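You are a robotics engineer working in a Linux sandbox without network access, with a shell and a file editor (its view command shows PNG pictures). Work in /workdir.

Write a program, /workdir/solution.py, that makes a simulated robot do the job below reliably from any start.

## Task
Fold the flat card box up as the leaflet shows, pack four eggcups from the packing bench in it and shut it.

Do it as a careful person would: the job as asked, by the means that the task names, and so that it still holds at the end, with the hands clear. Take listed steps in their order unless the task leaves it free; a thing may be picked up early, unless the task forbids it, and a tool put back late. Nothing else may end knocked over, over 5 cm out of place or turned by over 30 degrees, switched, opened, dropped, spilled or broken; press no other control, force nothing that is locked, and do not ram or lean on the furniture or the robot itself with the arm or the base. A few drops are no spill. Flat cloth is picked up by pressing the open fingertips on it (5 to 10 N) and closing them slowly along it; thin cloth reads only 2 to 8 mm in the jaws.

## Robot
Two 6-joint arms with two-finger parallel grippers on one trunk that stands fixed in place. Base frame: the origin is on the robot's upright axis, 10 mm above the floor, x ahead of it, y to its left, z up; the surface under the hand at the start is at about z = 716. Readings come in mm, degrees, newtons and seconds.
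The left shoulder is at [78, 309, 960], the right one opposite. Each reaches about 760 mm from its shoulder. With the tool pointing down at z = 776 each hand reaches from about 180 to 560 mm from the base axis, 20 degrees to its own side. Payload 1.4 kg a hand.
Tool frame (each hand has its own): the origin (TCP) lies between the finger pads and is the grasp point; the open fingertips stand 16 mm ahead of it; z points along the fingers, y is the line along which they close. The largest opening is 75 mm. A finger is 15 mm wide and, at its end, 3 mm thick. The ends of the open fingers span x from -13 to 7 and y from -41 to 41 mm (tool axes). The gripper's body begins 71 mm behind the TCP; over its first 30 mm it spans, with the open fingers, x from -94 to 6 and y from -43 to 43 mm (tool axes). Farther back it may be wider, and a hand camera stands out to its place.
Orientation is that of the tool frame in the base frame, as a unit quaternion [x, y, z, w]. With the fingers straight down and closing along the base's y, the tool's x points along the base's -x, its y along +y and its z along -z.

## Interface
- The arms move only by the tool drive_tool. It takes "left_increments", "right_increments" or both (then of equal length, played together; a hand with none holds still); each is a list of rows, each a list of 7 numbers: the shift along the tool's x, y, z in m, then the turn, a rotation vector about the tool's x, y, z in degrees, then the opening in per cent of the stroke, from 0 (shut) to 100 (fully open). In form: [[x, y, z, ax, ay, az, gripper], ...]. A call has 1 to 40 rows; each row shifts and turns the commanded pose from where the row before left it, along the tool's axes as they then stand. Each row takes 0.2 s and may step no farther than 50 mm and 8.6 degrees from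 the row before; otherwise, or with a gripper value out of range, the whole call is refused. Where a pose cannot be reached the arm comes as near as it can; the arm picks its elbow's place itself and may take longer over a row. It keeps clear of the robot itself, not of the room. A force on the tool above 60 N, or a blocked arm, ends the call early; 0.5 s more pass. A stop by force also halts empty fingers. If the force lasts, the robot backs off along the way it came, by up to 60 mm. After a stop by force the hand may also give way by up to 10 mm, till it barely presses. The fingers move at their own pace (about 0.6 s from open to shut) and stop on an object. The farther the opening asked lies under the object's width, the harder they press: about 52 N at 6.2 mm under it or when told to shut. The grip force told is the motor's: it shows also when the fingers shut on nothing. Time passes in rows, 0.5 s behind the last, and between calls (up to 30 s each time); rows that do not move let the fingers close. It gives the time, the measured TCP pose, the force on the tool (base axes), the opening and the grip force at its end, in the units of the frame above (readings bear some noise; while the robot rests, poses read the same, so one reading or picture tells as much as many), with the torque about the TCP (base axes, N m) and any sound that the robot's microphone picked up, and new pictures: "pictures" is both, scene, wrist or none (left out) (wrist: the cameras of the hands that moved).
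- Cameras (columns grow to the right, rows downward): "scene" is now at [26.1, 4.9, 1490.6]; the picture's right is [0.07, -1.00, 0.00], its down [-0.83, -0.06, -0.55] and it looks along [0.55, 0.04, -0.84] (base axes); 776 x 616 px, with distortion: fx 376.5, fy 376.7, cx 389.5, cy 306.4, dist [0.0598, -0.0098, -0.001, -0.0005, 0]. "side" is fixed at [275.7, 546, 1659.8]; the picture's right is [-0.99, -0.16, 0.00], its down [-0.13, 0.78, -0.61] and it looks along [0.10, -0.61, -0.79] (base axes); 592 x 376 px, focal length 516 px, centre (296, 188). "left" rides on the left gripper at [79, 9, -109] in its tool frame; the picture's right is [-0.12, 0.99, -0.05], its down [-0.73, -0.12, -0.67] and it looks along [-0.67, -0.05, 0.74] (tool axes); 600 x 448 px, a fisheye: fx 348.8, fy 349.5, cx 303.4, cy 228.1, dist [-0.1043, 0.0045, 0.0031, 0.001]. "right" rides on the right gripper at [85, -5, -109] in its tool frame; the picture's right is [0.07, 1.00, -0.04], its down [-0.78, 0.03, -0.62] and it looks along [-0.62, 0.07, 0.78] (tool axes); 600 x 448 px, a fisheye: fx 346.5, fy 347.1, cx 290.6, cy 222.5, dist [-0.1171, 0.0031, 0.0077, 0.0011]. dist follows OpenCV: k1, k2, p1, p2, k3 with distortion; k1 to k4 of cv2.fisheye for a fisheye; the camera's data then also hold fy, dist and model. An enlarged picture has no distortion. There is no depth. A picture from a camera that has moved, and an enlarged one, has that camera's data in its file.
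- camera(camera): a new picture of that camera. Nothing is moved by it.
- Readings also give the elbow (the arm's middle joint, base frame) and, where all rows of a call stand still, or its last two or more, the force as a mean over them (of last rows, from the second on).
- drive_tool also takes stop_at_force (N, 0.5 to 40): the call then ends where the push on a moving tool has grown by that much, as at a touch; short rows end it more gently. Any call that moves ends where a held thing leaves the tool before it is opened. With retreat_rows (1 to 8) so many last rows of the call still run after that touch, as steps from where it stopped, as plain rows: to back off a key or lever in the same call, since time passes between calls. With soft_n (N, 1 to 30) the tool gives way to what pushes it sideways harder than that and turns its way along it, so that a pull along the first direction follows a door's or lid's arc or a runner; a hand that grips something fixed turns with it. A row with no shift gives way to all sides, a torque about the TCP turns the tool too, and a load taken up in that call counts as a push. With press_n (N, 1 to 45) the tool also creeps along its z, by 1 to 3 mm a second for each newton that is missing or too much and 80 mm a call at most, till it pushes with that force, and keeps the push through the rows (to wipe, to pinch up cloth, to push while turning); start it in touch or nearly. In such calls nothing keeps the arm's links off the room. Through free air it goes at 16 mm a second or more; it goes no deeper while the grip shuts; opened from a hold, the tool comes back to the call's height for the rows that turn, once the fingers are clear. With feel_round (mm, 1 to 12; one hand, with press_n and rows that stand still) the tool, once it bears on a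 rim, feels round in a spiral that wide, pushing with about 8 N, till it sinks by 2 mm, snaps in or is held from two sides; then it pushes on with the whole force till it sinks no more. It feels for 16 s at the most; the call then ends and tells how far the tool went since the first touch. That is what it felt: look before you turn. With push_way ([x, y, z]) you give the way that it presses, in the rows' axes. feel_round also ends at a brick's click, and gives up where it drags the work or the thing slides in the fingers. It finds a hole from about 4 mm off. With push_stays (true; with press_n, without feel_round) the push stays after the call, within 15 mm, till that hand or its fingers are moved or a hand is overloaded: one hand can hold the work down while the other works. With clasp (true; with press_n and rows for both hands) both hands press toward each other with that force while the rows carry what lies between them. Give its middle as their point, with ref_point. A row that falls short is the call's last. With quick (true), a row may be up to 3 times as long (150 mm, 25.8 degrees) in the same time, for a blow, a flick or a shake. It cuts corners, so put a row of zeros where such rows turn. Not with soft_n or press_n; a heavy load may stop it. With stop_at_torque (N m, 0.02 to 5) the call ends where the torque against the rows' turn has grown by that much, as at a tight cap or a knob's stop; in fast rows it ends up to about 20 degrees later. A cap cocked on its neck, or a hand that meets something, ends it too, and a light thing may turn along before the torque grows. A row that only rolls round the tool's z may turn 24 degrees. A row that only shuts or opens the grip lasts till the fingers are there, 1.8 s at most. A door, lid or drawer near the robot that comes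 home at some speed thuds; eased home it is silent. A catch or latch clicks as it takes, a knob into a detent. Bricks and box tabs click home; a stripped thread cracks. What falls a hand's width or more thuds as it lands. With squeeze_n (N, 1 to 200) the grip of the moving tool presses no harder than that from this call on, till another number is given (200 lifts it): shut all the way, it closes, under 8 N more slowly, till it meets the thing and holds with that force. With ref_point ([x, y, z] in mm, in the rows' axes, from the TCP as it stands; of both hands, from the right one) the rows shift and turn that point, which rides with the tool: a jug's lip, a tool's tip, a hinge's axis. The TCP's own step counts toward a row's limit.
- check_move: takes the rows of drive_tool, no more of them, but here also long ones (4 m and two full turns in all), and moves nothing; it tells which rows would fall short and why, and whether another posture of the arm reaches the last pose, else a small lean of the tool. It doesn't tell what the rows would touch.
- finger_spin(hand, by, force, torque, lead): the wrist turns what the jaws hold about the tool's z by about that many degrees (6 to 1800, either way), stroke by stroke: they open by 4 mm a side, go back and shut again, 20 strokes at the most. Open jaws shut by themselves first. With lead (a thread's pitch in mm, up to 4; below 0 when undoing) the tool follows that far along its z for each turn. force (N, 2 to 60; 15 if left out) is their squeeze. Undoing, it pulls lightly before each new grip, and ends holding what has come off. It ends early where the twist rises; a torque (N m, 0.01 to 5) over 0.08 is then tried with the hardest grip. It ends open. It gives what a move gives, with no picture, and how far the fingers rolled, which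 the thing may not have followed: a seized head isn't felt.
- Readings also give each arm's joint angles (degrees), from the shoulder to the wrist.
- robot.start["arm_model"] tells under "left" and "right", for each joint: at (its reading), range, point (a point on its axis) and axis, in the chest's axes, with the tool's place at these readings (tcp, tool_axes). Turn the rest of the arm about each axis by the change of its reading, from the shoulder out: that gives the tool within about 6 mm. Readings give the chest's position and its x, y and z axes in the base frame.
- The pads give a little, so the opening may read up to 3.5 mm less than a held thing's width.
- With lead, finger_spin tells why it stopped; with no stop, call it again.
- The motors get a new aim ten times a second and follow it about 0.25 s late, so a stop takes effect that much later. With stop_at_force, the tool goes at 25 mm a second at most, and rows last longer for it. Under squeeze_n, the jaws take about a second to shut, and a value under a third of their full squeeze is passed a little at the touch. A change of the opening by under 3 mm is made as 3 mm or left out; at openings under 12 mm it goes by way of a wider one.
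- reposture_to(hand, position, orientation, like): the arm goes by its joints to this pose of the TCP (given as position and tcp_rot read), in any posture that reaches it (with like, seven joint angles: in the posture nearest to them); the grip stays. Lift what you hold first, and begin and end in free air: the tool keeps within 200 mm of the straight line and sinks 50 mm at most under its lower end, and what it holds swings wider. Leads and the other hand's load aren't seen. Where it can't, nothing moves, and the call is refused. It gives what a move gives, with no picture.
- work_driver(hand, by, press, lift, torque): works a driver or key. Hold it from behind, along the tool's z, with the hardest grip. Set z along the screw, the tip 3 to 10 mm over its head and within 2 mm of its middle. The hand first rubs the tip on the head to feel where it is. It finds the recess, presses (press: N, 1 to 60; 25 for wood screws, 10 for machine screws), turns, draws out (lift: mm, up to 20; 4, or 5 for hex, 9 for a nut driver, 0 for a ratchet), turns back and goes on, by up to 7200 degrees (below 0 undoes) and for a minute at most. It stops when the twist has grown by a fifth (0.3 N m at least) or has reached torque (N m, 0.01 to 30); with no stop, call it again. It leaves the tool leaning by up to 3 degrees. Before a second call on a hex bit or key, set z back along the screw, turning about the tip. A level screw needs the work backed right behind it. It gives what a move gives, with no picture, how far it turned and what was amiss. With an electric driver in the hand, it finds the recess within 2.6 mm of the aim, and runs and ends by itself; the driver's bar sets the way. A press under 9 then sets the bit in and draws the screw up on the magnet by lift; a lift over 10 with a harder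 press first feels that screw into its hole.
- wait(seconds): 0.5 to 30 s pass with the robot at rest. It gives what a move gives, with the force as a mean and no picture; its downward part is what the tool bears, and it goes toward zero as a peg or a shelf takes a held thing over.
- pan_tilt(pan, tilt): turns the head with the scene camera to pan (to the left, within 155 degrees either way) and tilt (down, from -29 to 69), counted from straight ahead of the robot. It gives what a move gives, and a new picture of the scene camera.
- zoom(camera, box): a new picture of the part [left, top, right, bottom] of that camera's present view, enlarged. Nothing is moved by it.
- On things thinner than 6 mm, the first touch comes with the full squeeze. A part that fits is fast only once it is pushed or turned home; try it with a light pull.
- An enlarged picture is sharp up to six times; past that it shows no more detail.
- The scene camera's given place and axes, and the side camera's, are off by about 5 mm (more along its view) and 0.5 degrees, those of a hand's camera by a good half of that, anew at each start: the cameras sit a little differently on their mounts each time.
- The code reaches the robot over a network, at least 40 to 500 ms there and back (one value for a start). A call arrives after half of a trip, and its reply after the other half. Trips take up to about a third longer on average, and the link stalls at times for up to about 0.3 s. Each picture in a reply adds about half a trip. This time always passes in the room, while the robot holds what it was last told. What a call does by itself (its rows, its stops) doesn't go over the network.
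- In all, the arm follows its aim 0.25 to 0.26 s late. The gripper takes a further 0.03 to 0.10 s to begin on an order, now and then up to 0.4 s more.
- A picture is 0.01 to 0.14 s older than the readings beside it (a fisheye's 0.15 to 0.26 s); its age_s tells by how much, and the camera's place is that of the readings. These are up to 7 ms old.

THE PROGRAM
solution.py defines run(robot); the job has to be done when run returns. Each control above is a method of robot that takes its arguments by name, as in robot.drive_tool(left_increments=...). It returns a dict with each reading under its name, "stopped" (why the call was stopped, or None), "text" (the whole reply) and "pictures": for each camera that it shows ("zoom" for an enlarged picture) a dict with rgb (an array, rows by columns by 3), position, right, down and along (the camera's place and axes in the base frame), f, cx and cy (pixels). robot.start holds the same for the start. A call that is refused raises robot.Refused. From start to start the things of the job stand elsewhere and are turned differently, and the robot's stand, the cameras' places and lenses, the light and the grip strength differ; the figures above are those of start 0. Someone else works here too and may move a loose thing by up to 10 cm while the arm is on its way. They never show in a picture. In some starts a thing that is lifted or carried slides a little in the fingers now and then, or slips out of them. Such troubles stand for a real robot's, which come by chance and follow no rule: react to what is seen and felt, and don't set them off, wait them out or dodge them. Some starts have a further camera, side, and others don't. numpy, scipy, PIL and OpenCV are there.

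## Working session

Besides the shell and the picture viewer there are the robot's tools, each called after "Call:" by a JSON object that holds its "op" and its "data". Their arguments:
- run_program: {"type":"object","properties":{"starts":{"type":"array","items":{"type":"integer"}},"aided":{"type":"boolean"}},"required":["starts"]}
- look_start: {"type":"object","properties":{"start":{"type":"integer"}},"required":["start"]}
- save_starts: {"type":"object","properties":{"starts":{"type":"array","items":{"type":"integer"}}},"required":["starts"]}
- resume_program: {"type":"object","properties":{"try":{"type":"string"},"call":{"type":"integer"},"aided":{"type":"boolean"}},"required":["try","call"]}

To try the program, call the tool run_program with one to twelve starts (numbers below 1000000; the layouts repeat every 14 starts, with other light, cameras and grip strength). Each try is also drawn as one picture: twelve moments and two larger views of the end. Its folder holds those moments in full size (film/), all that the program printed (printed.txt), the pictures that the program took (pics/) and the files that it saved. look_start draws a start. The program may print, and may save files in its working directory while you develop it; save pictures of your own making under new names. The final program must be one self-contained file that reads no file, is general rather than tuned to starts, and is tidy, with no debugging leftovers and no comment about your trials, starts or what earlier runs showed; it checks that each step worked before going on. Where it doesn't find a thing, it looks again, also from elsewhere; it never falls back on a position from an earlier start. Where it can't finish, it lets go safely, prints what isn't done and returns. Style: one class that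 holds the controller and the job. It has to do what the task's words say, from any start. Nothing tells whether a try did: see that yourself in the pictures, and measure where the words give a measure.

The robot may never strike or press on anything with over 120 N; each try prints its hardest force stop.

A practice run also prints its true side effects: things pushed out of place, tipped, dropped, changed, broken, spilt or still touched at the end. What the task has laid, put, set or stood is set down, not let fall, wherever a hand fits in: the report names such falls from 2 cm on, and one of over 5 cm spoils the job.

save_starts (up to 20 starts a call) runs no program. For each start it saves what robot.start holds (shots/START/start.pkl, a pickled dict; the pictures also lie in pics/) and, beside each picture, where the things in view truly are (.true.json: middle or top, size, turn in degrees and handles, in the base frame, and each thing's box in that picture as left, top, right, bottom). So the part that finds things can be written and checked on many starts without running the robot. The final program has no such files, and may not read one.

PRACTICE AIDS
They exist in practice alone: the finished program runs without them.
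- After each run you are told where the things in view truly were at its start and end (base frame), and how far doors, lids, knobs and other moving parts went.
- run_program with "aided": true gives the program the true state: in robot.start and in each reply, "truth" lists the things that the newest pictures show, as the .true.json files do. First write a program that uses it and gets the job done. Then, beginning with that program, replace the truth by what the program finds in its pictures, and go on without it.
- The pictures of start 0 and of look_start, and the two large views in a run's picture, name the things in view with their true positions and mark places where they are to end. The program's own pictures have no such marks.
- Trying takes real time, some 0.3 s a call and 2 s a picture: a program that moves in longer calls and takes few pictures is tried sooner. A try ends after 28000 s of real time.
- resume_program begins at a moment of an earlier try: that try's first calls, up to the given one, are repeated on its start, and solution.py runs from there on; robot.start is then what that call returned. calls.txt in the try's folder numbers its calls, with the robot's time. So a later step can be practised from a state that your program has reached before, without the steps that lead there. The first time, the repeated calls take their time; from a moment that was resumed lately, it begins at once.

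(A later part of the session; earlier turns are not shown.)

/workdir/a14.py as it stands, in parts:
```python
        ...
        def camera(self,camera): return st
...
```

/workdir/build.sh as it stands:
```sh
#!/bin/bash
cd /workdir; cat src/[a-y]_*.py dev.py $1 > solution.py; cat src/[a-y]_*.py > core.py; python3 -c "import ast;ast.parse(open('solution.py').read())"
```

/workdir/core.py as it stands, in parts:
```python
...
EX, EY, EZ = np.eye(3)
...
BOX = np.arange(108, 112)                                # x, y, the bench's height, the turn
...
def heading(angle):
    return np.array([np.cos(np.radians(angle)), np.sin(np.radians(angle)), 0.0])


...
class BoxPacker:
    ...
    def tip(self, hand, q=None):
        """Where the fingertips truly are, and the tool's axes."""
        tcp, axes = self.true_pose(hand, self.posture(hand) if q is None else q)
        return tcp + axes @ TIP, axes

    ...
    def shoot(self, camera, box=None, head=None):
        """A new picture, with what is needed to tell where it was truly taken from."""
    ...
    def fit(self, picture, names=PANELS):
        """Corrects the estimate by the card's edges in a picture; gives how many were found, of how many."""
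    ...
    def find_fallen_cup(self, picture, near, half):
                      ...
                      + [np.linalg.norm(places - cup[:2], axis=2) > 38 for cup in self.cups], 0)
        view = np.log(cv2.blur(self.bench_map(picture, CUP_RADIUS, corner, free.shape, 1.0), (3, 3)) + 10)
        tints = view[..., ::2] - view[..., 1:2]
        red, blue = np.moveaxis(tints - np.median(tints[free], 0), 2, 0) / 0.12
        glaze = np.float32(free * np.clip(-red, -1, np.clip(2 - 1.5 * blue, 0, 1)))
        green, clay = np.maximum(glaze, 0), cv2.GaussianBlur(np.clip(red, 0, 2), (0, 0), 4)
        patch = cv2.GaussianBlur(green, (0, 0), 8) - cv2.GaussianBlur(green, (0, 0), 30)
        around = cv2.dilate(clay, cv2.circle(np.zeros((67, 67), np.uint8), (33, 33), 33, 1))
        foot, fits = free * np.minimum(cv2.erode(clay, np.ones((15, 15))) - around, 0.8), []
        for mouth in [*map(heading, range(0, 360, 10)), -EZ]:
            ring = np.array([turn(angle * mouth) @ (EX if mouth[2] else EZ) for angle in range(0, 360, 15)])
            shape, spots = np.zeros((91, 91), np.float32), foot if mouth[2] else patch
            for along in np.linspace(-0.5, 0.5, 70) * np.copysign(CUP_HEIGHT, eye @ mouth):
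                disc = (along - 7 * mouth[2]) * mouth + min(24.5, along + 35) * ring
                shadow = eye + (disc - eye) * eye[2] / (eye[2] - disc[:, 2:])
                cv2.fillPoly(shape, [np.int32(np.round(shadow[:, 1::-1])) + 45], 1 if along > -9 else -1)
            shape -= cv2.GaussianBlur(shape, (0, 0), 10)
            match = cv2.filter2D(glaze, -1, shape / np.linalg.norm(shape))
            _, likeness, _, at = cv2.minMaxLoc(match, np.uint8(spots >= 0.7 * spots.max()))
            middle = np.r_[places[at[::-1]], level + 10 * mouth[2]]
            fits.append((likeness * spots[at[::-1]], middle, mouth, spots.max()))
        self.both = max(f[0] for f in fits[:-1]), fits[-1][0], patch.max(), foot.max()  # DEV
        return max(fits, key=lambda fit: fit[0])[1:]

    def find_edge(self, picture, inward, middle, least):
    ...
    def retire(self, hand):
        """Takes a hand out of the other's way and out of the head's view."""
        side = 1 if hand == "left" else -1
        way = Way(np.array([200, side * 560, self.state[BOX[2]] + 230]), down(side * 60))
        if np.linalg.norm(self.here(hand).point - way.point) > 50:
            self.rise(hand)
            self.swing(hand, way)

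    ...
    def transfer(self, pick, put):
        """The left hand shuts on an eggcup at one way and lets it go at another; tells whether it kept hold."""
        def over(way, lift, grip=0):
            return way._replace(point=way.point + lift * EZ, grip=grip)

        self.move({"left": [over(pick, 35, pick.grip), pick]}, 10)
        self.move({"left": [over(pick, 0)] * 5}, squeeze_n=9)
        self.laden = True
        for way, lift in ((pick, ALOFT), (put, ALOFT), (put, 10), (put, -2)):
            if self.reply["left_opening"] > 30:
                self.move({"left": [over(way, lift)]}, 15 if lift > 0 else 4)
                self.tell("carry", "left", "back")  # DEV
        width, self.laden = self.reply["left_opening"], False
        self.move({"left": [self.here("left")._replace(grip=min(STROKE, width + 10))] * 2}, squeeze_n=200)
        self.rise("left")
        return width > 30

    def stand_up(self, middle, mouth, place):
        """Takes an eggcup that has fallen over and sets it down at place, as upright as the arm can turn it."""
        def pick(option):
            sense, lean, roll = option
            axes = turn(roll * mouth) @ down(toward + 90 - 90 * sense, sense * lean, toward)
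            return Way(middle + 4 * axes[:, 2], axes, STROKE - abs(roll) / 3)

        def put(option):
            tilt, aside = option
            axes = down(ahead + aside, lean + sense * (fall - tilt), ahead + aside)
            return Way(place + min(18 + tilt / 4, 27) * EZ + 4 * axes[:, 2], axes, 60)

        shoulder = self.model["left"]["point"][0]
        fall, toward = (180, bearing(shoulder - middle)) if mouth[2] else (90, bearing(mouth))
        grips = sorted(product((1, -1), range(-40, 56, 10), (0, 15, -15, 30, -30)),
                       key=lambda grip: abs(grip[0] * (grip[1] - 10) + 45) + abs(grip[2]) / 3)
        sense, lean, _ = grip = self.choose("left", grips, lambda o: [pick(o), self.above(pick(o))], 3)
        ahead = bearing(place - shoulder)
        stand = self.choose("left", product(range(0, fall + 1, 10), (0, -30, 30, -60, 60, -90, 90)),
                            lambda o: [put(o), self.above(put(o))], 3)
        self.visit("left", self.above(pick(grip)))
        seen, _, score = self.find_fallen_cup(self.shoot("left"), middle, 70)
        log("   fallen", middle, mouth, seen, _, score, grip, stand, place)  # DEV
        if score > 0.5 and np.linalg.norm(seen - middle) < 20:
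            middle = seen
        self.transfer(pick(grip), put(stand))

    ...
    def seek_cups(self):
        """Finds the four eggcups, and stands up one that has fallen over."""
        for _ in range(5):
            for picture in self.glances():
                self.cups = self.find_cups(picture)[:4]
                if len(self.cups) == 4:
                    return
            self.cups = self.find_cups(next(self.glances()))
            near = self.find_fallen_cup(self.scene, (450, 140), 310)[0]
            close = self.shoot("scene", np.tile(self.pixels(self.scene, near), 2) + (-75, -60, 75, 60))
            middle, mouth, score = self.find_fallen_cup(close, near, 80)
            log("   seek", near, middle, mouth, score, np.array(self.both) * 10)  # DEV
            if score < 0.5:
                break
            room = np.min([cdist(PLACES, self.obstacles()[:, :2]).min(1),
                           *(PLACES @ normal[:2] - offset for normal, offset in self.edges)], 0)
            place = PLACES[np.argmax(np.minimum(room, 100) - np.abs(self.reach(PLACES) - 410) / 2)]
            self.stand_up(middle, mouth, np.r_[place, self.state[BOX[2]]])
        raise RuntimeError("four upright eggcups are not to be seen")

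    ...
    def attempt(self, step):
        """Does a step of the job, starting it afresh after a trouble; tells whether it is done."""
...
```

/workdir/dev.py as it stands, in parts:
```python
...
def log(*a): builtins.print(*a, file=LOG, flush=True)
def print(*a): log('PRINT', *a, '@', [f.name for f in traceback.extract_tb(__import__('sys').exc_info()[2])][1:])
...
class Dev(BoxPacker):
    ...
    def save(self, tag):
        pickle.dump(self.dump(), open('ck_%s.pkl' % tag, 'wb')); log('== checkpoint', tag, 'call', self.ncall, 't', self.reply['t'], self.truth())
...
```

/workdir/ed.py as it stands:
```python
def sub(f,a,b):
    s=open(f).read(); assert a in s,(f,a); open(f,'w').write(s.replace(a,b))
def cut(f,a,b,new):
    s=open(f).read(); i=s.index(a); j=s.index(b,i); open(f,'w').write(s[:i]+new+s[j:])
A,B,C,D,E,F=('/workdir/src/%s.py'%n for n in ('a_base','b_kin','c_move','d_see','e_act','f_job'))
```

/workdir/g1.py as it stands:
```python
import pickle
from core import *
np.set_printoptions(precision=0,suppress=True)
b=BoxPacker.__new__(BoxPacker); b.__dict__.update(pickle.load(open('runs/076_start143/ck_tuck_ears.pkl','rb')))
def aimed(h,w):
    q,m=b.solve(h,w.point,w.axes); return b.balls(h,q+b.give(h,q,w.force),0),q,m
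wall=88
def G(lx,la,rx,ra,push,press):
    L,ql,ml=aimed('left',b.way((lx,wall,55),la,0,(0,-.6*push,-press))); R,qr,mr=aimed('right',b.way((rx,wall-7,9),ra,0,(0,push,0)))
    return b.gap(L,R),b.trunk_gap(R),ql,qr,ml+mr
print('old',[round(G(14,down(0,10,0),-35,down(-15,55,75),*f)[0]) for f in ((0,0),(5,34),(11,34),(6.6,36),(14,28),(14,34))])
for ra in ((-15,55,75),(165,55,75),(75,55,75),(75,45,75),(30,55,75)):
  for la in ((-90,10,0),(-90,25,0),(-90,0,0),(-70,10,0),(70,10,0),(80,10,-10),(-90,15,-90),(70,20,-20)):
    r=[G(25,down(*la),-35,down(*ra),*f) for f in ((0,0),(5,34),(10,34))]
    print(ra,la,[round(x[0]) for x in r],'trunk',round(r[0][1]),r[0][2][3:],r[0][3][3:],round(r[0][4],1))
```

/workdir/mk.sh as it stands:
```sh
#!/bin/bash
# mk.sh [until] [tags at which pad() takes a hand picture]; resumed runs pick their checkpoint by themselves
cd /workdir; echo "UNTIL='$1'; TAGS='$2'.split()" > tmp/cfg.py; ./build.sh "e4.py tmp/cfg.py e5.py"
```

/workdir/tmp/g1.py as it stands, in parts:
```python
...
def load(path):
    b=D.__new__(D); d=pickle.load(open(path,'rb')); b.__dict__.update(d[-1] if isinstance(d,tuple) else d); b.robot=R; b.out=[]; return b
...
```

```bash
cd /workdir; for d in runs/116_*; do echo == $d; grep -E 'LAID|found|TURNED|seek|fallen|OK \[|FAIL|choose|>>|Error' $d/log.txt | cut -c1-170; done
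```

```text
== runs/116_start168
LAID [([535.0, 40.0, 740.0], 90)]
  found [527.   47.  744.1] [0.3 0.9 0. ] 0.6367991 [134.2  17.3   6.4   2.5]
   fallen [527.   47.  744.1] [-0.3 -0.9 -0. ] [540.   50.  744.1] [0.3 0.9 0. ] 0.6601068 (1, -30, 15) (10, -30) [358.  234.  718.6]
TURNED []
   seek [358.  231.  734.1] [357.  231.  734.1] [-0. -0. -1.] 0.8 [  8.6 223.7   2.8   8. ]
   fallen [357.  231.  734.1] [-0. -0. -1.] [287.  191.  744.1] [0.3 0.9 0. ] 0.6070423 (-1, 50, 15) (90, 90) [460.  210.  718.6]
OK []
LAID [([468.0, 254.0, 740.0], 90)]
  found [460.  253.  744.1] [-0.5 -0.9  0. ] 0.640893 [185.7   1.    6.4   0.4]
   fallen [460.  253.  744.1] [ 0.5  0.9 -0. ] [459.  260.  744.1] [-0.5 -0.9  0. ] 0.65755236 (1, -30, 0) (10, 0) [532.   54.  718.6]
TURNED []
   seek [535.   51.  734.1] [531.   52.  734.1] [-0. -0. -1.] 0.38684306 [20.3 94.6  4.7  3.9]
FAIL four upright eggcups are not to be seen []
== runs/116_start174
LAID [([383.0, 240.0, 742.0], 90)]
  found [397.  243.  743.9] [0.3 0.9 0. ] 0.65392804 [65.  46.   6.5  6.4]
   fallen [397.  243.  743.9] [-0.3 -0.9 -0. ] [386.  245.  743.9] [0.6 0.8 0. ] 0.69762933 (1, -30, 0) (10, 0) [454.  180.  718.4]
TURNED [([453.0, 173.0, 735.0], 180)]
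   seek [457.  172.  733.9] [456.  172.  733.9] [-0. -0. -1.] 0.7485964 [ 15.5 219.    4.3   7.5]
   fallen [456.  172.  733.9] [-0. -0. -1.] [465.  104.  743.9] [-1.  0.  0.] 0.6487131 (-1, 50, 0) (90, 90) [460.  210.  718.4]
   seek [461.  204.  743.9] [459.  202.  743.9] [-0.2 -1.   0. ] 0.672012 [192.5   0.7   6.7   0.5]
   fallen [459.  202.  743.9] [-0.2 -1.   0. ] [460.  207.  743.9] [-0.2 -1.   0. ] 0.68210584 (1, -30, 0) (10, 0) [460.  210.  718.4]
OK []
LAID [([379.0, 253.0, 735.0], 180)]
  found [382.  250.  733.9] [-0. -0. -1.] 0.8 [ 14.5 222.6   3.6   8. ]
   fallen [382.  250.  733.9] [0. 0. 1.] [412.  225.  743.9] [-0.5 -0.9  0. ] 0.7026929 (-1, 50, 0) (90, -90) [478.   66.  718.4]
TURNED []
OK []
== runs/116_start179
LAID []
  found [516.  268.  758.1] [-0.9 -0.5  0. ] 0.5938742 [156.3  -0.    5.9  -0. ]
   fallen [516.  268.  758.1] [ 0.9  0.5 -0. ] [521.  266.  758.1] [-0.9  0.3  0. ] 0.6402675 (1, -10, -15) (30, 0) [394.  402.  732.6]
   >> 61 left hand out of reach, approached as far as the arm can: row 1 (row 1: the arm can't take that pose from this posture; short by 0.0 mm and 3.0 degrees)
FAIL a move was cut short: left hand out of reach, approached as far as the arm can []
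== runs/116_start201
LAID []
  found [467.  194.  744.2] [-0.9 -0.3  0. ] 0.6001306 [115.3   0.4   6.    0.5]
   fallen [467.  194.  744.2] [ 0.9  0.3 -0. ] [470.  192.  744.2] [-0.9  0.5  0. ] 0.5806326 (1, -20, -15) (20, 0) [466.  210.  718.7]
   >> 60 left hand out of reach, approached as far as the arm can: row 1 (row 1: the arm can't take that pose from this posture; short by 0.0 mm and 3.0 degrees)
FAIL a move was cut short: left hand out of reach, approached as far as the arm can []
== runs/116_start240
FAIL the left hand cannot reach [358. 252. 836.] []
```

```bash
cd /workdir; cat > tmp/e.py <<'EOF'
from ed import *
sub(D,'''            middle = np.r_[places[at[::-1]], level + 10 * mouth[2]]
            fits.append((likeness * spots[at[::-1]], middle, mouth, spots.max()))
        self.both = max(f[0] for f in fits[:-1]), fits[-1][0], patch.max(), foot.max()  # DEV
        return max(fits, key=lambda fit: fit[0])[1:]
''','''            fits.append((np.r_[places[at[::-1]], level + 10 * mouth[2]], mouth, likeness * spots[at[::-1]]))
        self.both = max(f[2] for f in fits[:-1]), fits[-1][2], patch.max(), foot.max()  # DEV
        return max(fits, key=lambda fit: fit[2])
''')
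sub(D,'''free * np.minimum(cv2.erode(clay, np.ones((15, 15))) - around, 0.8)''','''free * np.clip(cv2.erode(clay, np.ones((15, 15))) - around, 0, 0.8)''')
sub(F,'if score < 0.5:','if score < 5:')
sub(E,'if score > 0.5 and','if score > 5 and')
sub(E,'''        self.laden = True
''','''        self.laden = True
        log("   grip", self.reply["left_opening"], self.reply["left_grasp_force"], "lean", np.degrees(np.arccos(-pick.axes[2, 2])).round(), [((t["centre"] - self.tip("left")[0]) @ pick.axes, t["tilt"]) for t in self.reply.get("truth", []) if t["name"] == "eggcup" and np.linalg.norm(t["centre"] - pick.point) < 35])  # DEV
''')
EOF
./py tmp/e.py; ./mk.sh get_ready; cat > tmp/c5.py <<'EOF'
import sys; sys.path.insert(0,'/workdir/tmp')
from g1 import *
rng=np.random.default_rng(int(sys.argv[1])); res=[]
for k in range(14):
    b=load('/workdir/runs/113_start226/ck_get_ready.pkl'); b.cups=b.cups[:0]; b.retire('left'); b.retire('right')
    b.find_fallen_cup=lambda *a:(0,0,0); b.tell=lambda *a:0
    call=b.call
    def c(*a,**k):
        r=call(*a,**k); r['left_opening']=48; return r
    b.call=c
    m=np.array([rng.uniform(330,620),rng.uniform(0,330),b.state[BOX[2]]+24]); mouth=heading(rng.uniform(0,360)) if k%3 else -EZ
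    try: b.stand_up(m,mouth,np.array([460,210,b.state[BOX[2]]])); r='ok'
    except RuntimeError as e: r='FAIL laden' if b.laden else 'FAIL'
    if r!='ok' or b.out: print(m[:2].round(),mouth,r,b.out)
EOF
for s in 1 2 3; do ./py tmp/c5.py $s & done; wait
```

```text
(no output)
```

Call:
{"op": "run_program", "data": {"starts": [240], "aided": true}}

```text
start 240: the program ran to its end; ended at 178 s after 82 calls; force stops 0; side effects: none; picture: runs/117_start240/film.png
truly, at the start (base frame, mm): flat card box middle [516.0, -275.0, 723.0], turned -163.0 degrees; eggcup middle [452.0, 43.0, 738.0], turned 128.0 degrees; flat card box inside top [516.0, -276.0, 724.0], turned -163.0 degrees; eggcup middle [344.0, 107.0, 738.0], turned 99.0 degrees; eggcup middle [565.0, 139.0, 738.0], turned -137.0 degrees; eggcup middle [380.0, -12.0, 738.0], turned -2.0 degrees; flat card box right front ear middle [380.0, -199.0, 723.0], turned to -0.0 degrees (shut 90.0, open 0.0); flat card box inner wall middle [465.0, -113.0, 723.0], turned to -0.0 degrees (shut 90.0, open 0.0); flat card box wall top middle [474.0, -140.0, 723.0], turned to -0.0 degrees (shut 90.0, open 0.0); flat card box front wall middle [482.0, -168.0, 723.0], turned to -0.0 degrees (shut 90.0, open 0.0); flat card box right side middle [413.0, -307.0, 723.0], turned to -0.0 degrees (shut 90.0, open 0.0); flat card box left front ear middle [584.0, -135.0, 723.0], turned to -0.0 degrees (shut 90.0, open 0.0); flat card box left side middle [618.0, -243.0, 723.0], turned to -0.0 degrees (shut 90.0, open 0.0); flat card box right back ear middle [447.0, -413.0, 723.0], turned to 0.0 degrees (shut 90.0, open 0.0); flat card box back wall middle [549.0, -382.0, 723.0], turned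 to -0.0 degrees (shut 90.0, open 0.0); flat card box left back ear middle [651.0, -350.0, 723.0], turned to 0.0 degrees (shut 90.0, open 0.0)
truly, at the end (base frame, mm): flat card box middle [516.0, -275.0, 723.0], turned -163.0 degrees; eggcup middle [607.0, 285.0, 738.0], turned -120.0 degrees; flat card box inside top [516.0, -276.0, 724.0], turned -163.0 degrees; eggcup middle [604.0, 207.0, 738.0], turned 142.0 degrees; eggcup middle [597.0, 126.0, 738.0], turned 12.0 degrees; eggcup middle [608.0, 51.0, 738.0], turned 97.0 degrees; flat card box left front ear middle [584.0, -135.0, 723.0], turned to -0.0 degrees (shut 90.0, open 0.0); flat card box inner wall middle [465.0, -113.0, 723.0], turned to -0.0 degrees (shut 90.0, open 0.0); flat card box wall top middle [474.0, -140.0, 723.0], turned to -0.0 degrees (shut 90.0, open 0.0); flat card box front wall middle [482.0, -168.0, 723.0], turned to -0.0 degrees (shut 90.0, open 0.0); flat card box left side middle [618.0, -243.0, 723.0], turned to -0.0 degrees (shut 90.0, open 0.0); flat card box right front ear middle [380.0, -199.0, 723.0], turned to -0.0 degrees (shut 90.0, open 0.0); flat card box right back ear middle [447.0, -413.0, 723.0], turned to 0.0 degrees (shut 90.0, open 0.0); flat card box right lid wing middle [490.0, -516.0, 723.0], turned to 0.0 degrees (shut 90.0, open 0.0); leaflet middle [863.0, -270.0, 854.0], turned -83.0 degrees; flat card box left back ear middle [651.0, -350.0, 723.0], turned to 0.0 degrees (shut 90.0, open 0.0)
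truly, parts that move: flat card box right front ear turns from 90 (shut) to 0 (open) degrees: -0 at the start, -0 to -0 on the way, -0 at the end; flat card box inner wall turns from 90 (shut) to 0 (open) degrees: -0 at the start, -0 to -0 on the way, -0 at the end; flat card box wall top turns from 90 (shut) to 0 (open) degrees: -0 at the start, -0 to -0 on the way, -0 at the end; flat card box front wall turns from 90 (shut) to 0 (open) degrees: -0 at the start, -0 to -0 on the way, -0 at the end; flat card box right side turns from 90 (shut) to 0 (open) degrees: -0 at the start, -0 to -0 on the way, -0 at the end; flat card box left front ear turns from 90 (shut) to 0 (open) degrees: -0 at the start, -0 to -0 on the way, -0 at the end; flat card box left side turns from 90 (shut) to 0 (open) degrees: -0 at the start, -0 to -0 on the way, -0 at the end; flat card box right back ear turns from 90 (shut) to 0 (open) degrees: 0 at the start, 0 to 0 on the way, 0 at the end
```

```bash
cd /workdir; grep -E 'grip|carry|>>|choose' runs/117_start240/log.txt | cut -c1-120
```

```text
   grip 46.7 7.5 lean 20.0 [(array([ -4.4, -12.9,  -3.3]), 0)]
44 carry l [170.2 382.3 100.8] F [-0.1  0.3  1.3] T[516 -275 723 17 t0] back=-0.0?
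45 carry l [254.4 512.6 101.5] F [0.4 0.2 0.1] T[516 -275 723 17 t0] back=-0.0?
46 carry l [253.7 512.3  23.1] F [ 0.5  0.2 -0.2] T[516 -275 723 17 t0] back=-0.0?
47 carry l [255.1 512.3  13.5] F [ 1.  -0.  -1.5] T[516 -275 723 17 t0] back=-0.0?
49 carry [562. 144.] [598. 300.] True
   grip 46.7 8.7 lean 20.0 [(array([-1.8, -7.3, -1.7]), 0)]
55 carry l [ 34.8 322.4 102.4] F [ 0.  -0.1  0.6] T[516 -275 723 17 t0] back=-0.0?
56 carry l [231.5 438.9 102.4] F [ 0.8 -0.3 -1.1] T[516 -275 723 17 t0] back=-0.0?
57 carry l [231.9 437.1  23.2] F [ 0.7 -0.1 -1.1] T[516 -275 723 17 t0] back=-0.0?
58 carry l [232.4 436.2  14.8] F [ 1.3 -0.3 -2.4] T[516 -275 723 17 t0] back=-0.0?
60 carry [452.  48.] [598. 222.] True
   grip 47.3 12.5 lean 20.0 [(array([-1.5, -4. , -1.6]), 0)]
66 carry l [-49.3 289.5 102.1] F [-0.  -0.3  0.3] T[516 -275 723 17 t0] back=-0.0
67 carry l [205.6 363.7 102.5] F [ 0.3 -0.1  0. ] T[516 -275 723 17 t0] back=-0.0?
68 carry l [205.9 360.9  23.5] F [ 0.5 -0.  -0.6] T[516 -275 723 17 t0] back=-0.0?
69 carry l [206.7 360.   15.6] F [ 1.  -0.4 -1.9] T[516 -275 723 17 t0] back=-0.0?
71 carry [380.  -7.] [598. 144.] True
   grip 47.0 9.2 lean 30.0 [(array([-1.9, -5.8, -3.5]), 0)]
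77 carry l [-46.3 414.6 102.5] F [-0.3 -0.   0.8] T[516 -275 723 17 t0] back=-0.0?
78 carry l [197.9 285.2 102.1] F [ 0.8 -0.8 -1.1] T[516 -275 723 17 t0] back=-0.0?
79 carry l [195.1 282.8  22.4] F [ 0.8 -0.4 -0.8] T[516 -275 723 17 t0] back=-0.0?
80 carry l [196.8 282.1  13.2] F [ 1.2 -0.8 -1.8] T[516 -275 723 17 t0] back=-0.0?
82 carry [343. 111.] [610.  66.] True
```

```bash
cd /workdir; cat > solution.py <<'EOF'
import numpy as np, cv2
from scipy.spatial.transform import Rotation
def run(robot):
    ims=[]
    def show(r,tag):
        R=Rotation.from_quat(r['left_tcp_rot']).as_matrix(); p=np.array(r['left_position'])
        c=robot.camera(camera='left'); ims.append(c['pictures']['left']['rgb'][20:330,120:480,::-1])
        print(tag,r['stopped'],p,r['left_opening'],r['left_grasp_force'],round(np.degrees(np.arccos(-R[2,2]))),[(t['centre'],t['tilt']) for t in c['truth'] if t['name']=='eggcup' and np.linalg.norm(t['centre']-p)<150])
        return R
    R=show(robot.start,'start')
    for k in range(2):
        r=robot.drive_tool(left_increments=[[*(R.T@[0,0,0.0129]),0,0,0,0]]*(3+k)); show(r,k)
    cv2.imwrite('held.png',np.hstack(ims))
EOF
```

```text
(no output)
```

Call:
{"op": "resume_program", "data": {"try": "115_start240", "call": 76, "aided": true}}

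```text
start 240: the program ran to its end; ended at 169 s after 5 calls; force stops 0; side effects: eggcup was dropped, not set down; eggcup was let fall 6 cm into its place; picture: runs/118_start240/film.png
truly, at the start (base frame, mm): flat card box middle [516.0, -275.0, 723.0], turned -163.0 degrees; eggcup middle [452.0, 43.0, 738.0], turned 128.0 degrees; flat card box inside top [516.0, -276.0, 724.0], turned -163.0 degrees; eggcup middle [344.0, 107.0, 738.0], turned 99.0 degrees; eggcup middle [565.0, 139.0, 738.0], turned -137.0 degrees; eggcup middle [380.0, -12.0, 738.0], turned -2.0 degrees; flat card box right front ear middle [380.0, -199.0, 723.0], turned to -0.0 degrees (shut 90.0, open 0.0); flat card box inner wall middle [465.0, -113.0, 723.0], turned to -0.0 degrees (shut 90.0, open 0.0); flat card box wall top middle [474.0, -140.0, 723.0], turned to -0.0 degrees (shut 90.0, open 0.0); flat card box front wall middle [482.0, -168.0, 723.0], turned to -0.0 degrees (shut 90.0, open 0.0); flat card box right side middle [413.0, -307.0, 723.0], turned to -0.0 degrees (shut 90.0, open 0.0); flat card box left front ear middle [584.0, -135.0, 723.0], turned to -0.0 degrees (shut 90.0, open 0.0); flat card box left side middle [618.0, -243.0, 723.0], turned to -0.0 degrees (shut 90.0, open 0.0); flat card box right back ear middle [447.0, -413.0, 723.0], turned to 0.0 degrees (shut 90.0, open 0.0); flat card box back wall middle [549.0, -382.0, 723.0], turned to -0.0 degrees (shut 90.0, open 0.0); flat card box left back ear middle [651.0, -350.0, 723.0], turned to 0.0 degrees (shut 90.0, open 0.0)
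truly, at the end (base frame, mm): flat card box middle [516.0, -275.0, 723.0], turned -163.0 degrees; eggcup middle [607.0, 286.0, 738.0], turned -120.0 degrees; flat card box inside top [516.0, -276.0, 724.0], turned -163.0 degrees; eggcup middle [604.0, 208.0, 738.0], turned 143.0 degrees; eggcup middle [597.0, 126.0, 738.0], turned 11.0 degrees; eggcup middle [347.0, 144.0, 746.0], turned 79.0 degrees; flat card box inner wall middle [465.0, -113.0, 723.0], turned to -0.0 degrees (shut 90.0, open 0.0); flat card box wall top middle [474.0, -140.0, 723.0], turned to -0.0 degrees (shut 90.0, open 0.0); flat card box right front ear middle [380.0, -199.0, 723.0], turned to -0.0 degrees (shut 90.0, open 0.0); flat card box front wall middle [482.0, -168.0, 723.0], turned to -0.0 degrees (shut 90.0, open 0.0); flat card box left front ear middle [584.0, -135.0, 723.0], turned to -0.0 degrees (shut 90.0, open 0.0); flat card box right back ear middle [447.0, -413.0, 723.0], turned to 0.0 degrees (shut 90.0, open 0.0); flat card box right lid wing middle [490.0, -516.0, 723.0], turned to 0.0 degrees (shut 90.0, open 0.0); flat card box right side middle [413.0, -307.0, 723.0], turned to -0.0 degrees (shut 90.0, open 0.0)
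truly, parts that move: flat card box right front ear turns from 90 (shut) to 0 (open) degrees: -0 at the start, -0 to -0 on the way, -0 at the end; flat card box inner wall turns from 90 (shut) to 0 (open) degrees: -0 at the start, -0 to -0 on the way, -0 at the end; flat card box wall top turns from 90 (shut) to 0 (open) degrees: -0 at the start, -0 to -0 on the way, -0 at the end; flat card box front wall turns from 90 (shut) to 0 (open) degrees: -0 at the start, -0 to -0 on the way, -0 at the end; flat card box right side turns from 90 (shut) to 0 (open) degrees: -0 at the start, -0 to -0 on the way, -0 at the end; flat card box left front ear turns from 90 (shut) to 0 (open) degrees: -0 at the start, -0 to -0 on the way, -0 at the end; flat card box left side turns from 90 (shut) to 0 (open) degrees: -0 at the start, -0 to -0 on the way, -0 at the end; flat card box right back ear turns from 90 (shut) to 0 (open) degrees: 0 at the start, 0 to 0 on the way, 0 at the end
start None [339.   94.9 754.7] 47.0 10.2 33 [([345.0, 107.0, 738.0], 0)]
0 None [335.3  99.2 784.5] 47.0 10.2 31 [([340.0, 111.0, 768.0], 1)]
1 None [335.9  98.9 835.9] 47.3 0.1 31 [([358.0, 148.0, 748.0], 78)]
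```

```bash
cd /workdir; cp tmp/final_115.py solution.py
```

```text
(no output)
```

View /workdir/runs/118_start240/held.png

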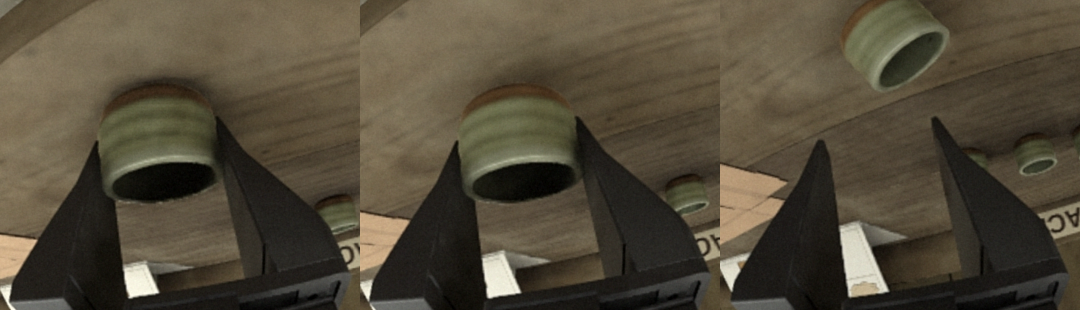

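```bash
cd /workdir; cat > e13.py <<'EOF'
def main(robot):
    if 'arm_model' not in robot.start: robot.start['arm_model']=pickle.load(open('/workdir/shots/2/start.pkl','rb'))['arm_model']; log('model patched')
    b=Dev(robot); b.tags=(); log(b.attempt(b.get_ready)); b.retire('left'); b.shoot('scene')
EOF
./build.sh "e4.py e13.py"; grep -n -B3 -A6 reposture runs/115_start243/calls.txt | tr '\n' ';' | sed 's/drive_tool/d/g; s/[0-9]*[-:]\([0-9]\)/\1/g' | cut -c1-1500
```

```text
1 0.8 s reposture_to;2 1.5 s reposture_to;3 6.5 s d;4 11.7 s d;5 12.9 s pan_tilt;6 15.2 s zoom;7 20.9 s d;8 22.0 s d;--;147 329.8 s d;148 331.7 s d;149 334.4 s d;150 335.1 s reposture_to;151 336.3 s d;152 337.7 s d;153 339.4 s d;154 348.0 s d;155 349.0 s d;156 353.8 s d;--;667 1608.7 s d;668 1608.8 s zoom;669 1615.8 s d;670 1616.6 s reposture_to;671 1617.5 s reposture_to;672 1623.3 s d;673 1625.2 s d;674 1630.5 s d;675 1635.3 s d;676 1635.3 s camera;677 1640.2 s d;--;731 1787.0 s d;732 1794.1 s d;733 1796.9 s d;734 1797.7 s reposture_to;735 1798.5 s reposture_to;736 1799.8 s d;737 1802.2 s d;738 1803.9 s d;739 1806.5 s d;740 1808.3 s d;741 1810.3 s d;--;865 2120.1 s d;866 2123.4 s d;867 2125.9 s d;868 2126.7 s reposture_to;869 2127.4 s d;870 2128.6 s d;871 2132.4 s d;872 2133.4 s pan_tilt;873 2134.9 s pan_tilt;874 2136.6 s pan_tilt;
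```

Call:
{"op": "resume_program", "data": {"try": "115_start240", "call": 81, "aided": true}}

```text
start 240: the program ran to its end; ended at 480 s after 155 calls; force stops 0; side effects: eggcup was dropped, not set down; eggcup was let fall 20 cm into its place; picture: runs/119_start240/film.png
truly, at the start (base frame, mm): flat card box middle [516.0, -275.0, 723.0], turned -163.0 degrees; eggcup middle [452.0, 43.0, 738.0], turned 128.0 degrees; flat card box inside top [516.0, -276.0, 724.0], turned -163.0 degrees; eggcup middle [344.0, 107.0, 738.0], turned 99.0 degrees; eggcup middle [565.0, 139.0, 738.0], turned -137.0 degrees; eggcup middle [380.0, -12.0, 738.0], turned -2.0 degrees; flat card box right front ear middle [380.0, -199.0, 723.0], turned to -0.0 degrees (shut 90.0, open 0.0); flat card box inner wall middle [465.0, -113.0, 723.0], turned to -0.0 degrees (shut 90.0, open 0.0); flat card box wall top middle [474.0, -140.0, 723.0], turned to -0.0 degrees (shut 90.0, open 0.0); flat card box front wall middle [482.0, -168.0, 723.0], turned to -0.0 degrees (shut 90.0, open 0.0); flat card box right side middle [413.0, -307.0, 723.0], turned to -0.0 degrees (shut 90.0, open 0.0); flat card box left front ear middle [584.0, -135.0, 723.0], turned to -0.0 degrees (shut 90.0, open 0.0); flat card box left side middle [618.0, -243.0, 723.0], turned to -0.0 degrees (shut 90.0, open 0.0); flat card box right back ear middle [447.0, -413.0, 723.0], turned to 0.0 degrees (shut 90.0, open 0.0); flat card box back wall middle [549.0, -382.0, 723.0], turned to -0.0 degrees (shut 90.0, open 0.0); flat card box left back ear middle [651.0, -350.0, 723.0], turned to 0.0 degrees (shut 90.0, open 0.0)
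truly, at the end (base frame, mm): flat card box middle [516.0, -275.0, 723.0], turned -163.0 degrees; eggcup middle [607.0, 286.0, 738.0], turned -120.0 degrees; flat card box inside top [516.0, -276.0, 724.0], turned -163.0 degrees; eggcup middle [604.0, 208.0, 738.0], turned 143.0 degrees; eggcup middle [597.0, 126.0, 738.0], turned 11.0 degrees; paperweight middle [301.0, 673.0, 767.0], turned -51.0 degrees; folded green t-shirt middle [284.0, 720.0, 751.0]; folded green t-shirt middle [284.0, 711.0, 731.0]; flat card box right back ear middle [447.0, -413.0, 723.0], turned to 0.0 degrees (shut 90.0, open 0.0); flat card box right lid wing middle [490.0, -516.0, 723.0], turned to 0.0 degrees (shut 90.0, open 0.0); flat card box right side middle [413.0, -307.0, 723.0], turned to -0.0 degrees (shut 90.0, open 0.0)
truly, parts that move: flat card box right front ear turns from 90 (shut) to 0 (open) degrees: -0 at the start, -0 to -0 on the way, -0 at the end; flat card box inner wall turns from 90 (shut) to 0 (open) degrees: -0 at the start, -0 to -0 on the way, -0 at the end; flat card box wall top turns from 90 (shut) to 0 (open) degrees: -0 at the start, -0 to -0 on the way, -0 at the end; flat card box front wall turns from 90 (shut) to 0 (open) degrees: -0 at the start, -0 to -0 on the way, -0 at the end; flat card box right side turns from 90 (shut) to 0 (open) degrees: -0 at the start, -0 to -0 on the way, -0 at the end; flat card box left front ear turns from 90 (shut) to 0 (open) degrees: -0 at the start, -0 to -0 on the way, -0 at the end; flat card box left side turns from 90 (shut) to 0 (open) degrees: -0 at the start, -0 to -0 on the way, -0 at the end; flat card box right back ear turns from 90 (shut) to 0 (open) degrees: 0 at the start, 0 to 0 on the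 way, 0 at the end
```

View /workdir/runs/115_start243/film.png

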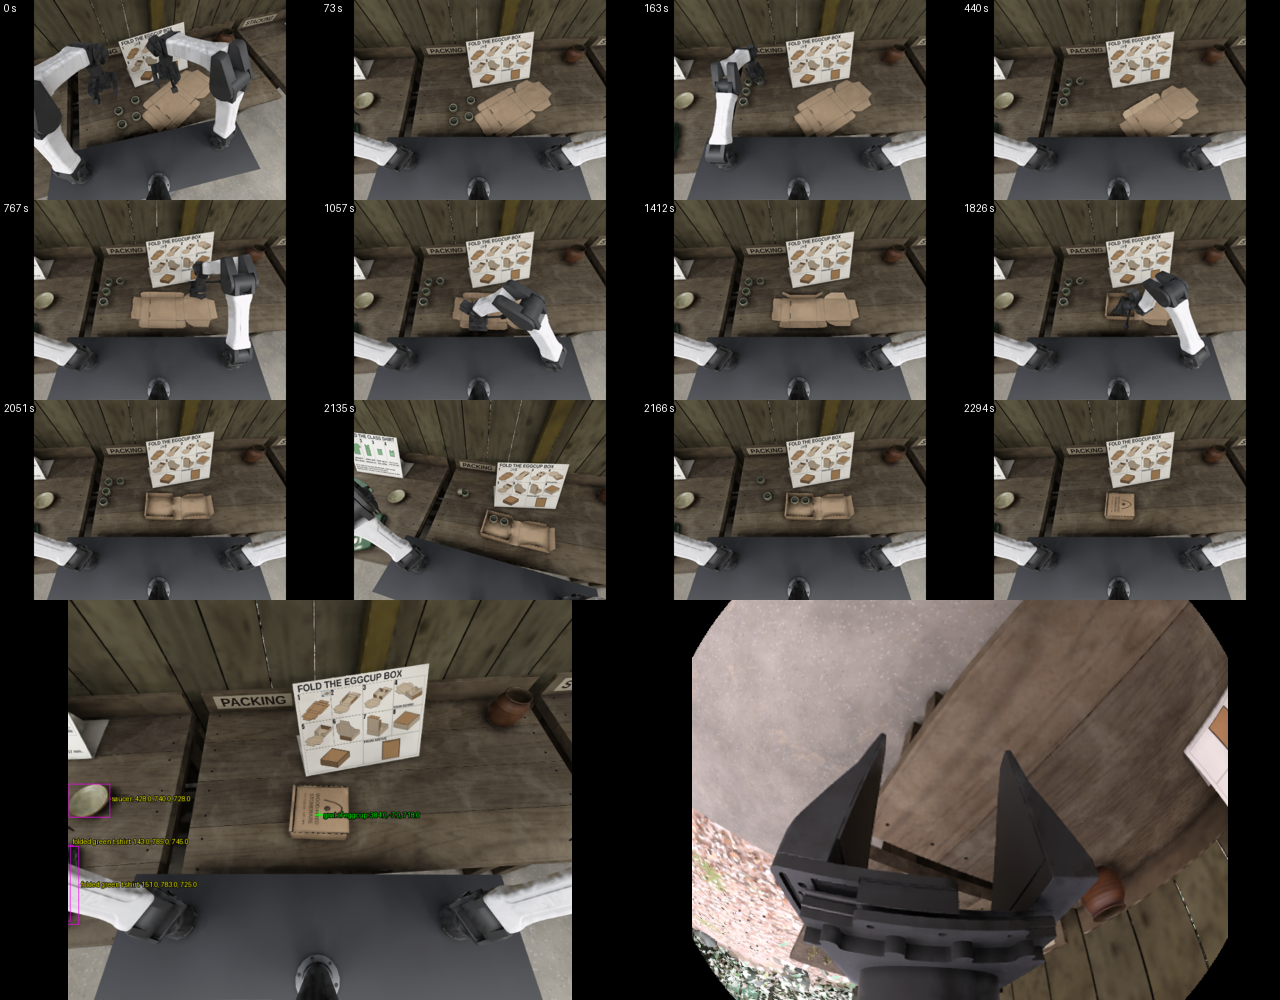

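```bash
cd /workdir; grep -v LOOK runs/119_start240/log.txt | head -32 | cut -c1-170 | sed 's/T\[.*//'; for d in runs/109_* runs/115_*; do n=$(grep -c reposture $d/calls.txt); echo -n "${d#runs/}:$n "; done; echo; grep -A1 'held thing' runs/10[3-9]_*/log.txt runs/11[0-4]_*/log.txt | grep -B1 ' carry l' | cut -c6-130
```

```text
   mount right [ 0.9 -0.5 -2.7  0.   0.  -0.1]
21 cal r182/185 r112/114 r142/143 r194/201 r227/230 r133/134 [ 517.8 -267.8  720.4   17.6] 
   >> 24 heard: thud
31 cal l240/284 l69/70 l171/184 l236/242 [ 515.3 -266.6  721.    17.8] 
   seek [221.  329.  747.2] [228.  327.  747.2] [-1.   0.2  0. ] 2.0615792 [20.6  0.   3.5  0. ]
PRINT While trying to find the things and stand the eggcups aside: four upright eggcups are not to be seen @ ['get_ready', 'seek_cups']
   mount right [ 0.9 -0.1 -2.9  0.  -0.1 -0.2]
59 cal r169/170 r135/135 r198/201 r218/233 r223/231 r133/133 [ 516.1 -266.7  721.7   17.8] 
69 cal l260/263 l69/70 l170/182 l231/235 [ 515.9 -266.6  721.9   17.8] 
   seek [221.  327.  747.7] [225.  325.  747.7] [-1.  0.  0.] 2.0237463 [20.2  0.   3.5  0. ]
PRINT While trying to find the things and stand the eggcups aside: four upright eggcups are not to be seen @ ['get_ready', 'seek_cups']
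   mount right [ 1.  -0.1 -2.8  0.1 -0.1 -0.3]
97 cal r167/169 r134/134 r195/201 r217/234 r229/234 r136/136 [ 516.1 -266.7  722.1   17.8] 
107 cal l257/260 l69/70 l166/182 l230/234 [ 516.  -266.7  722.1   17.9] 
   seek [219.  327.  747.7] [224.  316.  747.7] [-1.  0.  0.] 2.6696742 [26.7  0.   3.6  0. ]
PRINT While trying to find the things and stand the eggcups aside: four upright eggcups are not to be seen @ ['get_ready', 'seek_cups']
   mount right [ 0.9 -0.1 -2.8  0.1 -0.1 -0.3]
135 cal r167/169 r133/133 r194/198 r219/234 r226/232 r134/134 [ 516.2 -266.8  722.2   17.9] 
145 cal l252/258 l69/70 l176/183 l234/237 [ 516.2 -266.8  722.3   17.9] 
   seek [219.  314.  747.8] [225.  316.  747.8] [-1.  0.  0.] 2.5687792 [25.7  0.   3.6  0. ]
PRINT While trying to find the things and stand the eggcups aside: four upright eggcups are not to be seen @ ['get_ready', 'seek_cups']
False
109_start193:2 109_start194:2 109_start195:2 109_start196:5 109_start197:2 109_start198:4 109_start199:2 109_start200:2 109_start201:2 109_start202:2 109_start203:2 109_start204:2 115_start238:2 115_start239:4 115_start240:3 115_start241:2 115_start242:4 115_start243:8 115_start244:2 115_start245:5 115_start246:2 115_start247:4 115_start248:2 115_start249:4 
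107_start179/log.txt:   >> 86 stopped in row 7 (left hand): the held thing left the tool; the commanded pose is now the measu
107_start179/log.txt-88 carry l [-147.1  206.1  104.8] F [ 1.  -0.3 -0.6] T[537 -54 730 -19 t0] back=-0.0

108_start192/log.txt:   >> 578 stopped in row 7 (left hand): the held thing left the tool; the commanded pose is now the meas
108_start192/log.txt-580 carry l [187.4 294.9 106.5] F [ 0.  -0.1 -0.6] T[406 -4 729 -3 t0] back=9.4?

111_start206/log.txt:   >> 57 stopped in row 7 (left hand): the held thing left the tool; the commanded pose is now the measu
111_start206/log.txt-59 carry l [-318.7  235.9  105.5] F [ 0.6  0.1 -1.2] T[518 -193 729 -33 t0] back=-0.0?

111_start212/log.txt:   >> 629 stopped in row 3 (left hand): the held thing left the tool; the commanded pose is now the meas
111_start212/log.txt-631 carry l [55.  52.7 99.3] F [ 0.2 -0.2  0.2] T[406 22 723 4 t0] back=6.4

111_start216/log.txt:   >> 581 stopped in row 3 (left hand): the held thing left the tool; the commanded pose is now the meas
111_start216/log.txt-583 carry l [ 56.1  54.  101.1] F [ 0.1 -0.2  0.6] T[392 18 720 11 t0] back=7.0

111_start216/log.txt:   >> 593 stopped in row 4 (left hand): the held thing left the tool; the commanded pose is now the meas
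111_start216/log.txt-595 carry l [ 57.   54.7 102.7] F [ 0.2 -0.1 -0.2] T[399 40 720 11 t0] back=7.3
```

```bash
cd /workdir; cp tmp/final_115.py solution.py; cat > tmp/m.py <<'EOF'
from PIL import Image
import glob
d='/workdir/runs/119_start240/'
S=sorted(glob.glob(d+'pics/*_scene.png')); print([s[-13:] for s in S[:4]], [f[-11:] for f in sorted(glob.glob(d+'film/*'))[:4]])
ims=[Image.open(s).convert('RGB').crop((160,200,460,420)) for s in S[:3]]+[Image.open(f).convert('RGB') for f in sorted(glob.glob(d+'film/*'))[:3]]
W=Image.new('RGB',(1200,610))
for i,m in enumerate(ims): W.paste(m.resize((400,int(400*m.height/m.width))),(400*(i%3),295*(i//3)))
W.save('/workdir/tmp/a.png')
EOF
python3 tmp/m.py; sed -n '1,5p;21,26p' runs/119_start240/calls.txt | tr '\n' ';'
```

```text
['109_scene.png', '145_scene.png', '147_scene.png', '148_scene.png'] ['00_161s.png', '01_199s.png', '02_242s.png', '03_249s.png']
1 0.9 s reposture_to;2 1.8 s reposture_to;3 7.6 s drive_tool;4 12.8 s drive_tool;5 14.3 s pan_tilt;21 40.5 s camera;22 42.7 s drive_tool;23 43.0 s camera;24 44.9 s drive_tool;25 51.7 s drive_tool;26 57.9 s drive_tool;
```

View /workdir/tmp/a.png

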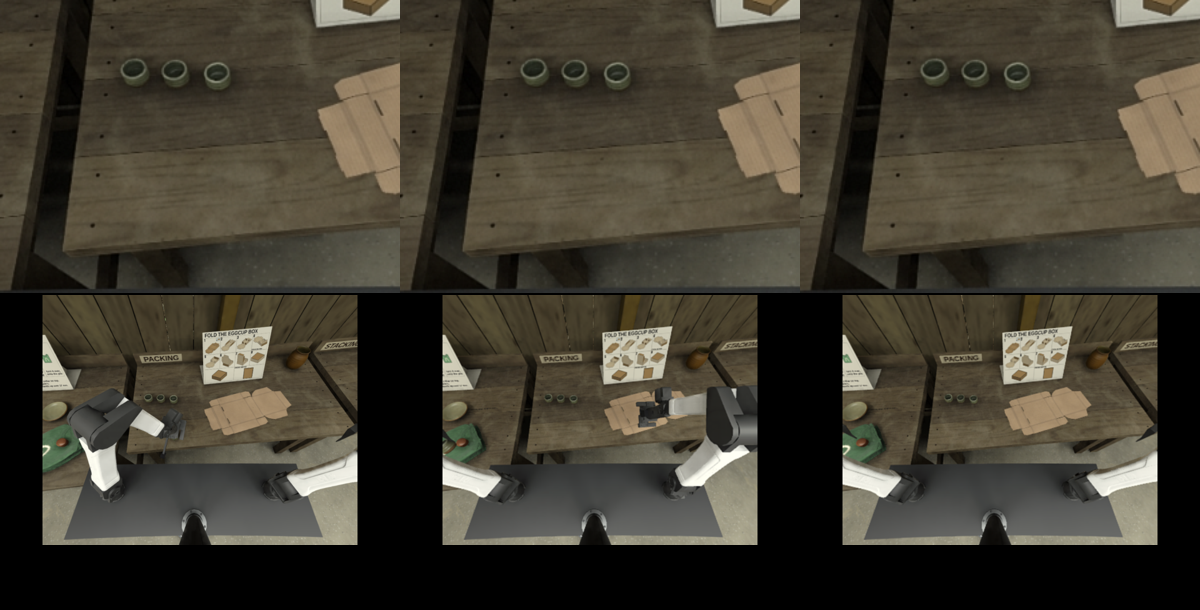

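```bash
cd /workdir; cat > tmp/grip.py <<'EOF'
import numpy as np, cv2
from scipy.spatial.transform import Rotation
DOWN, SQUEEZE = 0.007, 30
def run(robot):
    def show(r,tag):
        R=Rotation.from_quat(r['left_tcp_rot']).as_matrix(); p=np.array(r['left_position'])
        c=robot.camera(camera='left')
        print(tag,r['stopped'],p,r['left_opening'],r['left_grasp_force'],[(((t['centre']-p)@R).round().tolist(),t['tilt']) for t in c['truth'] if t['name']=='eggcup' and np.linalg.norm(t['centre']-p)<190])
        return R
    R=show(robot.start,'start')
    robot.drive_tool(left_increments=[[*(R.T@[0,0,-DOWN]),0,0,0,100]])
    show(robot.drive_tool(left_increments=[[0,0,0,0,0,0,0]]*5,squeeze_n=SQUEEZE),'shut')
    show(robot.drive_tool(left_increments=[[*(R.T@[0,0,0.0129]),0,0,0,0]]*7),'up')
    show(robot.wait(seconds=3),'later')
EOF
cp tmp/grip.py solution.py
```

```text
(no output)
```

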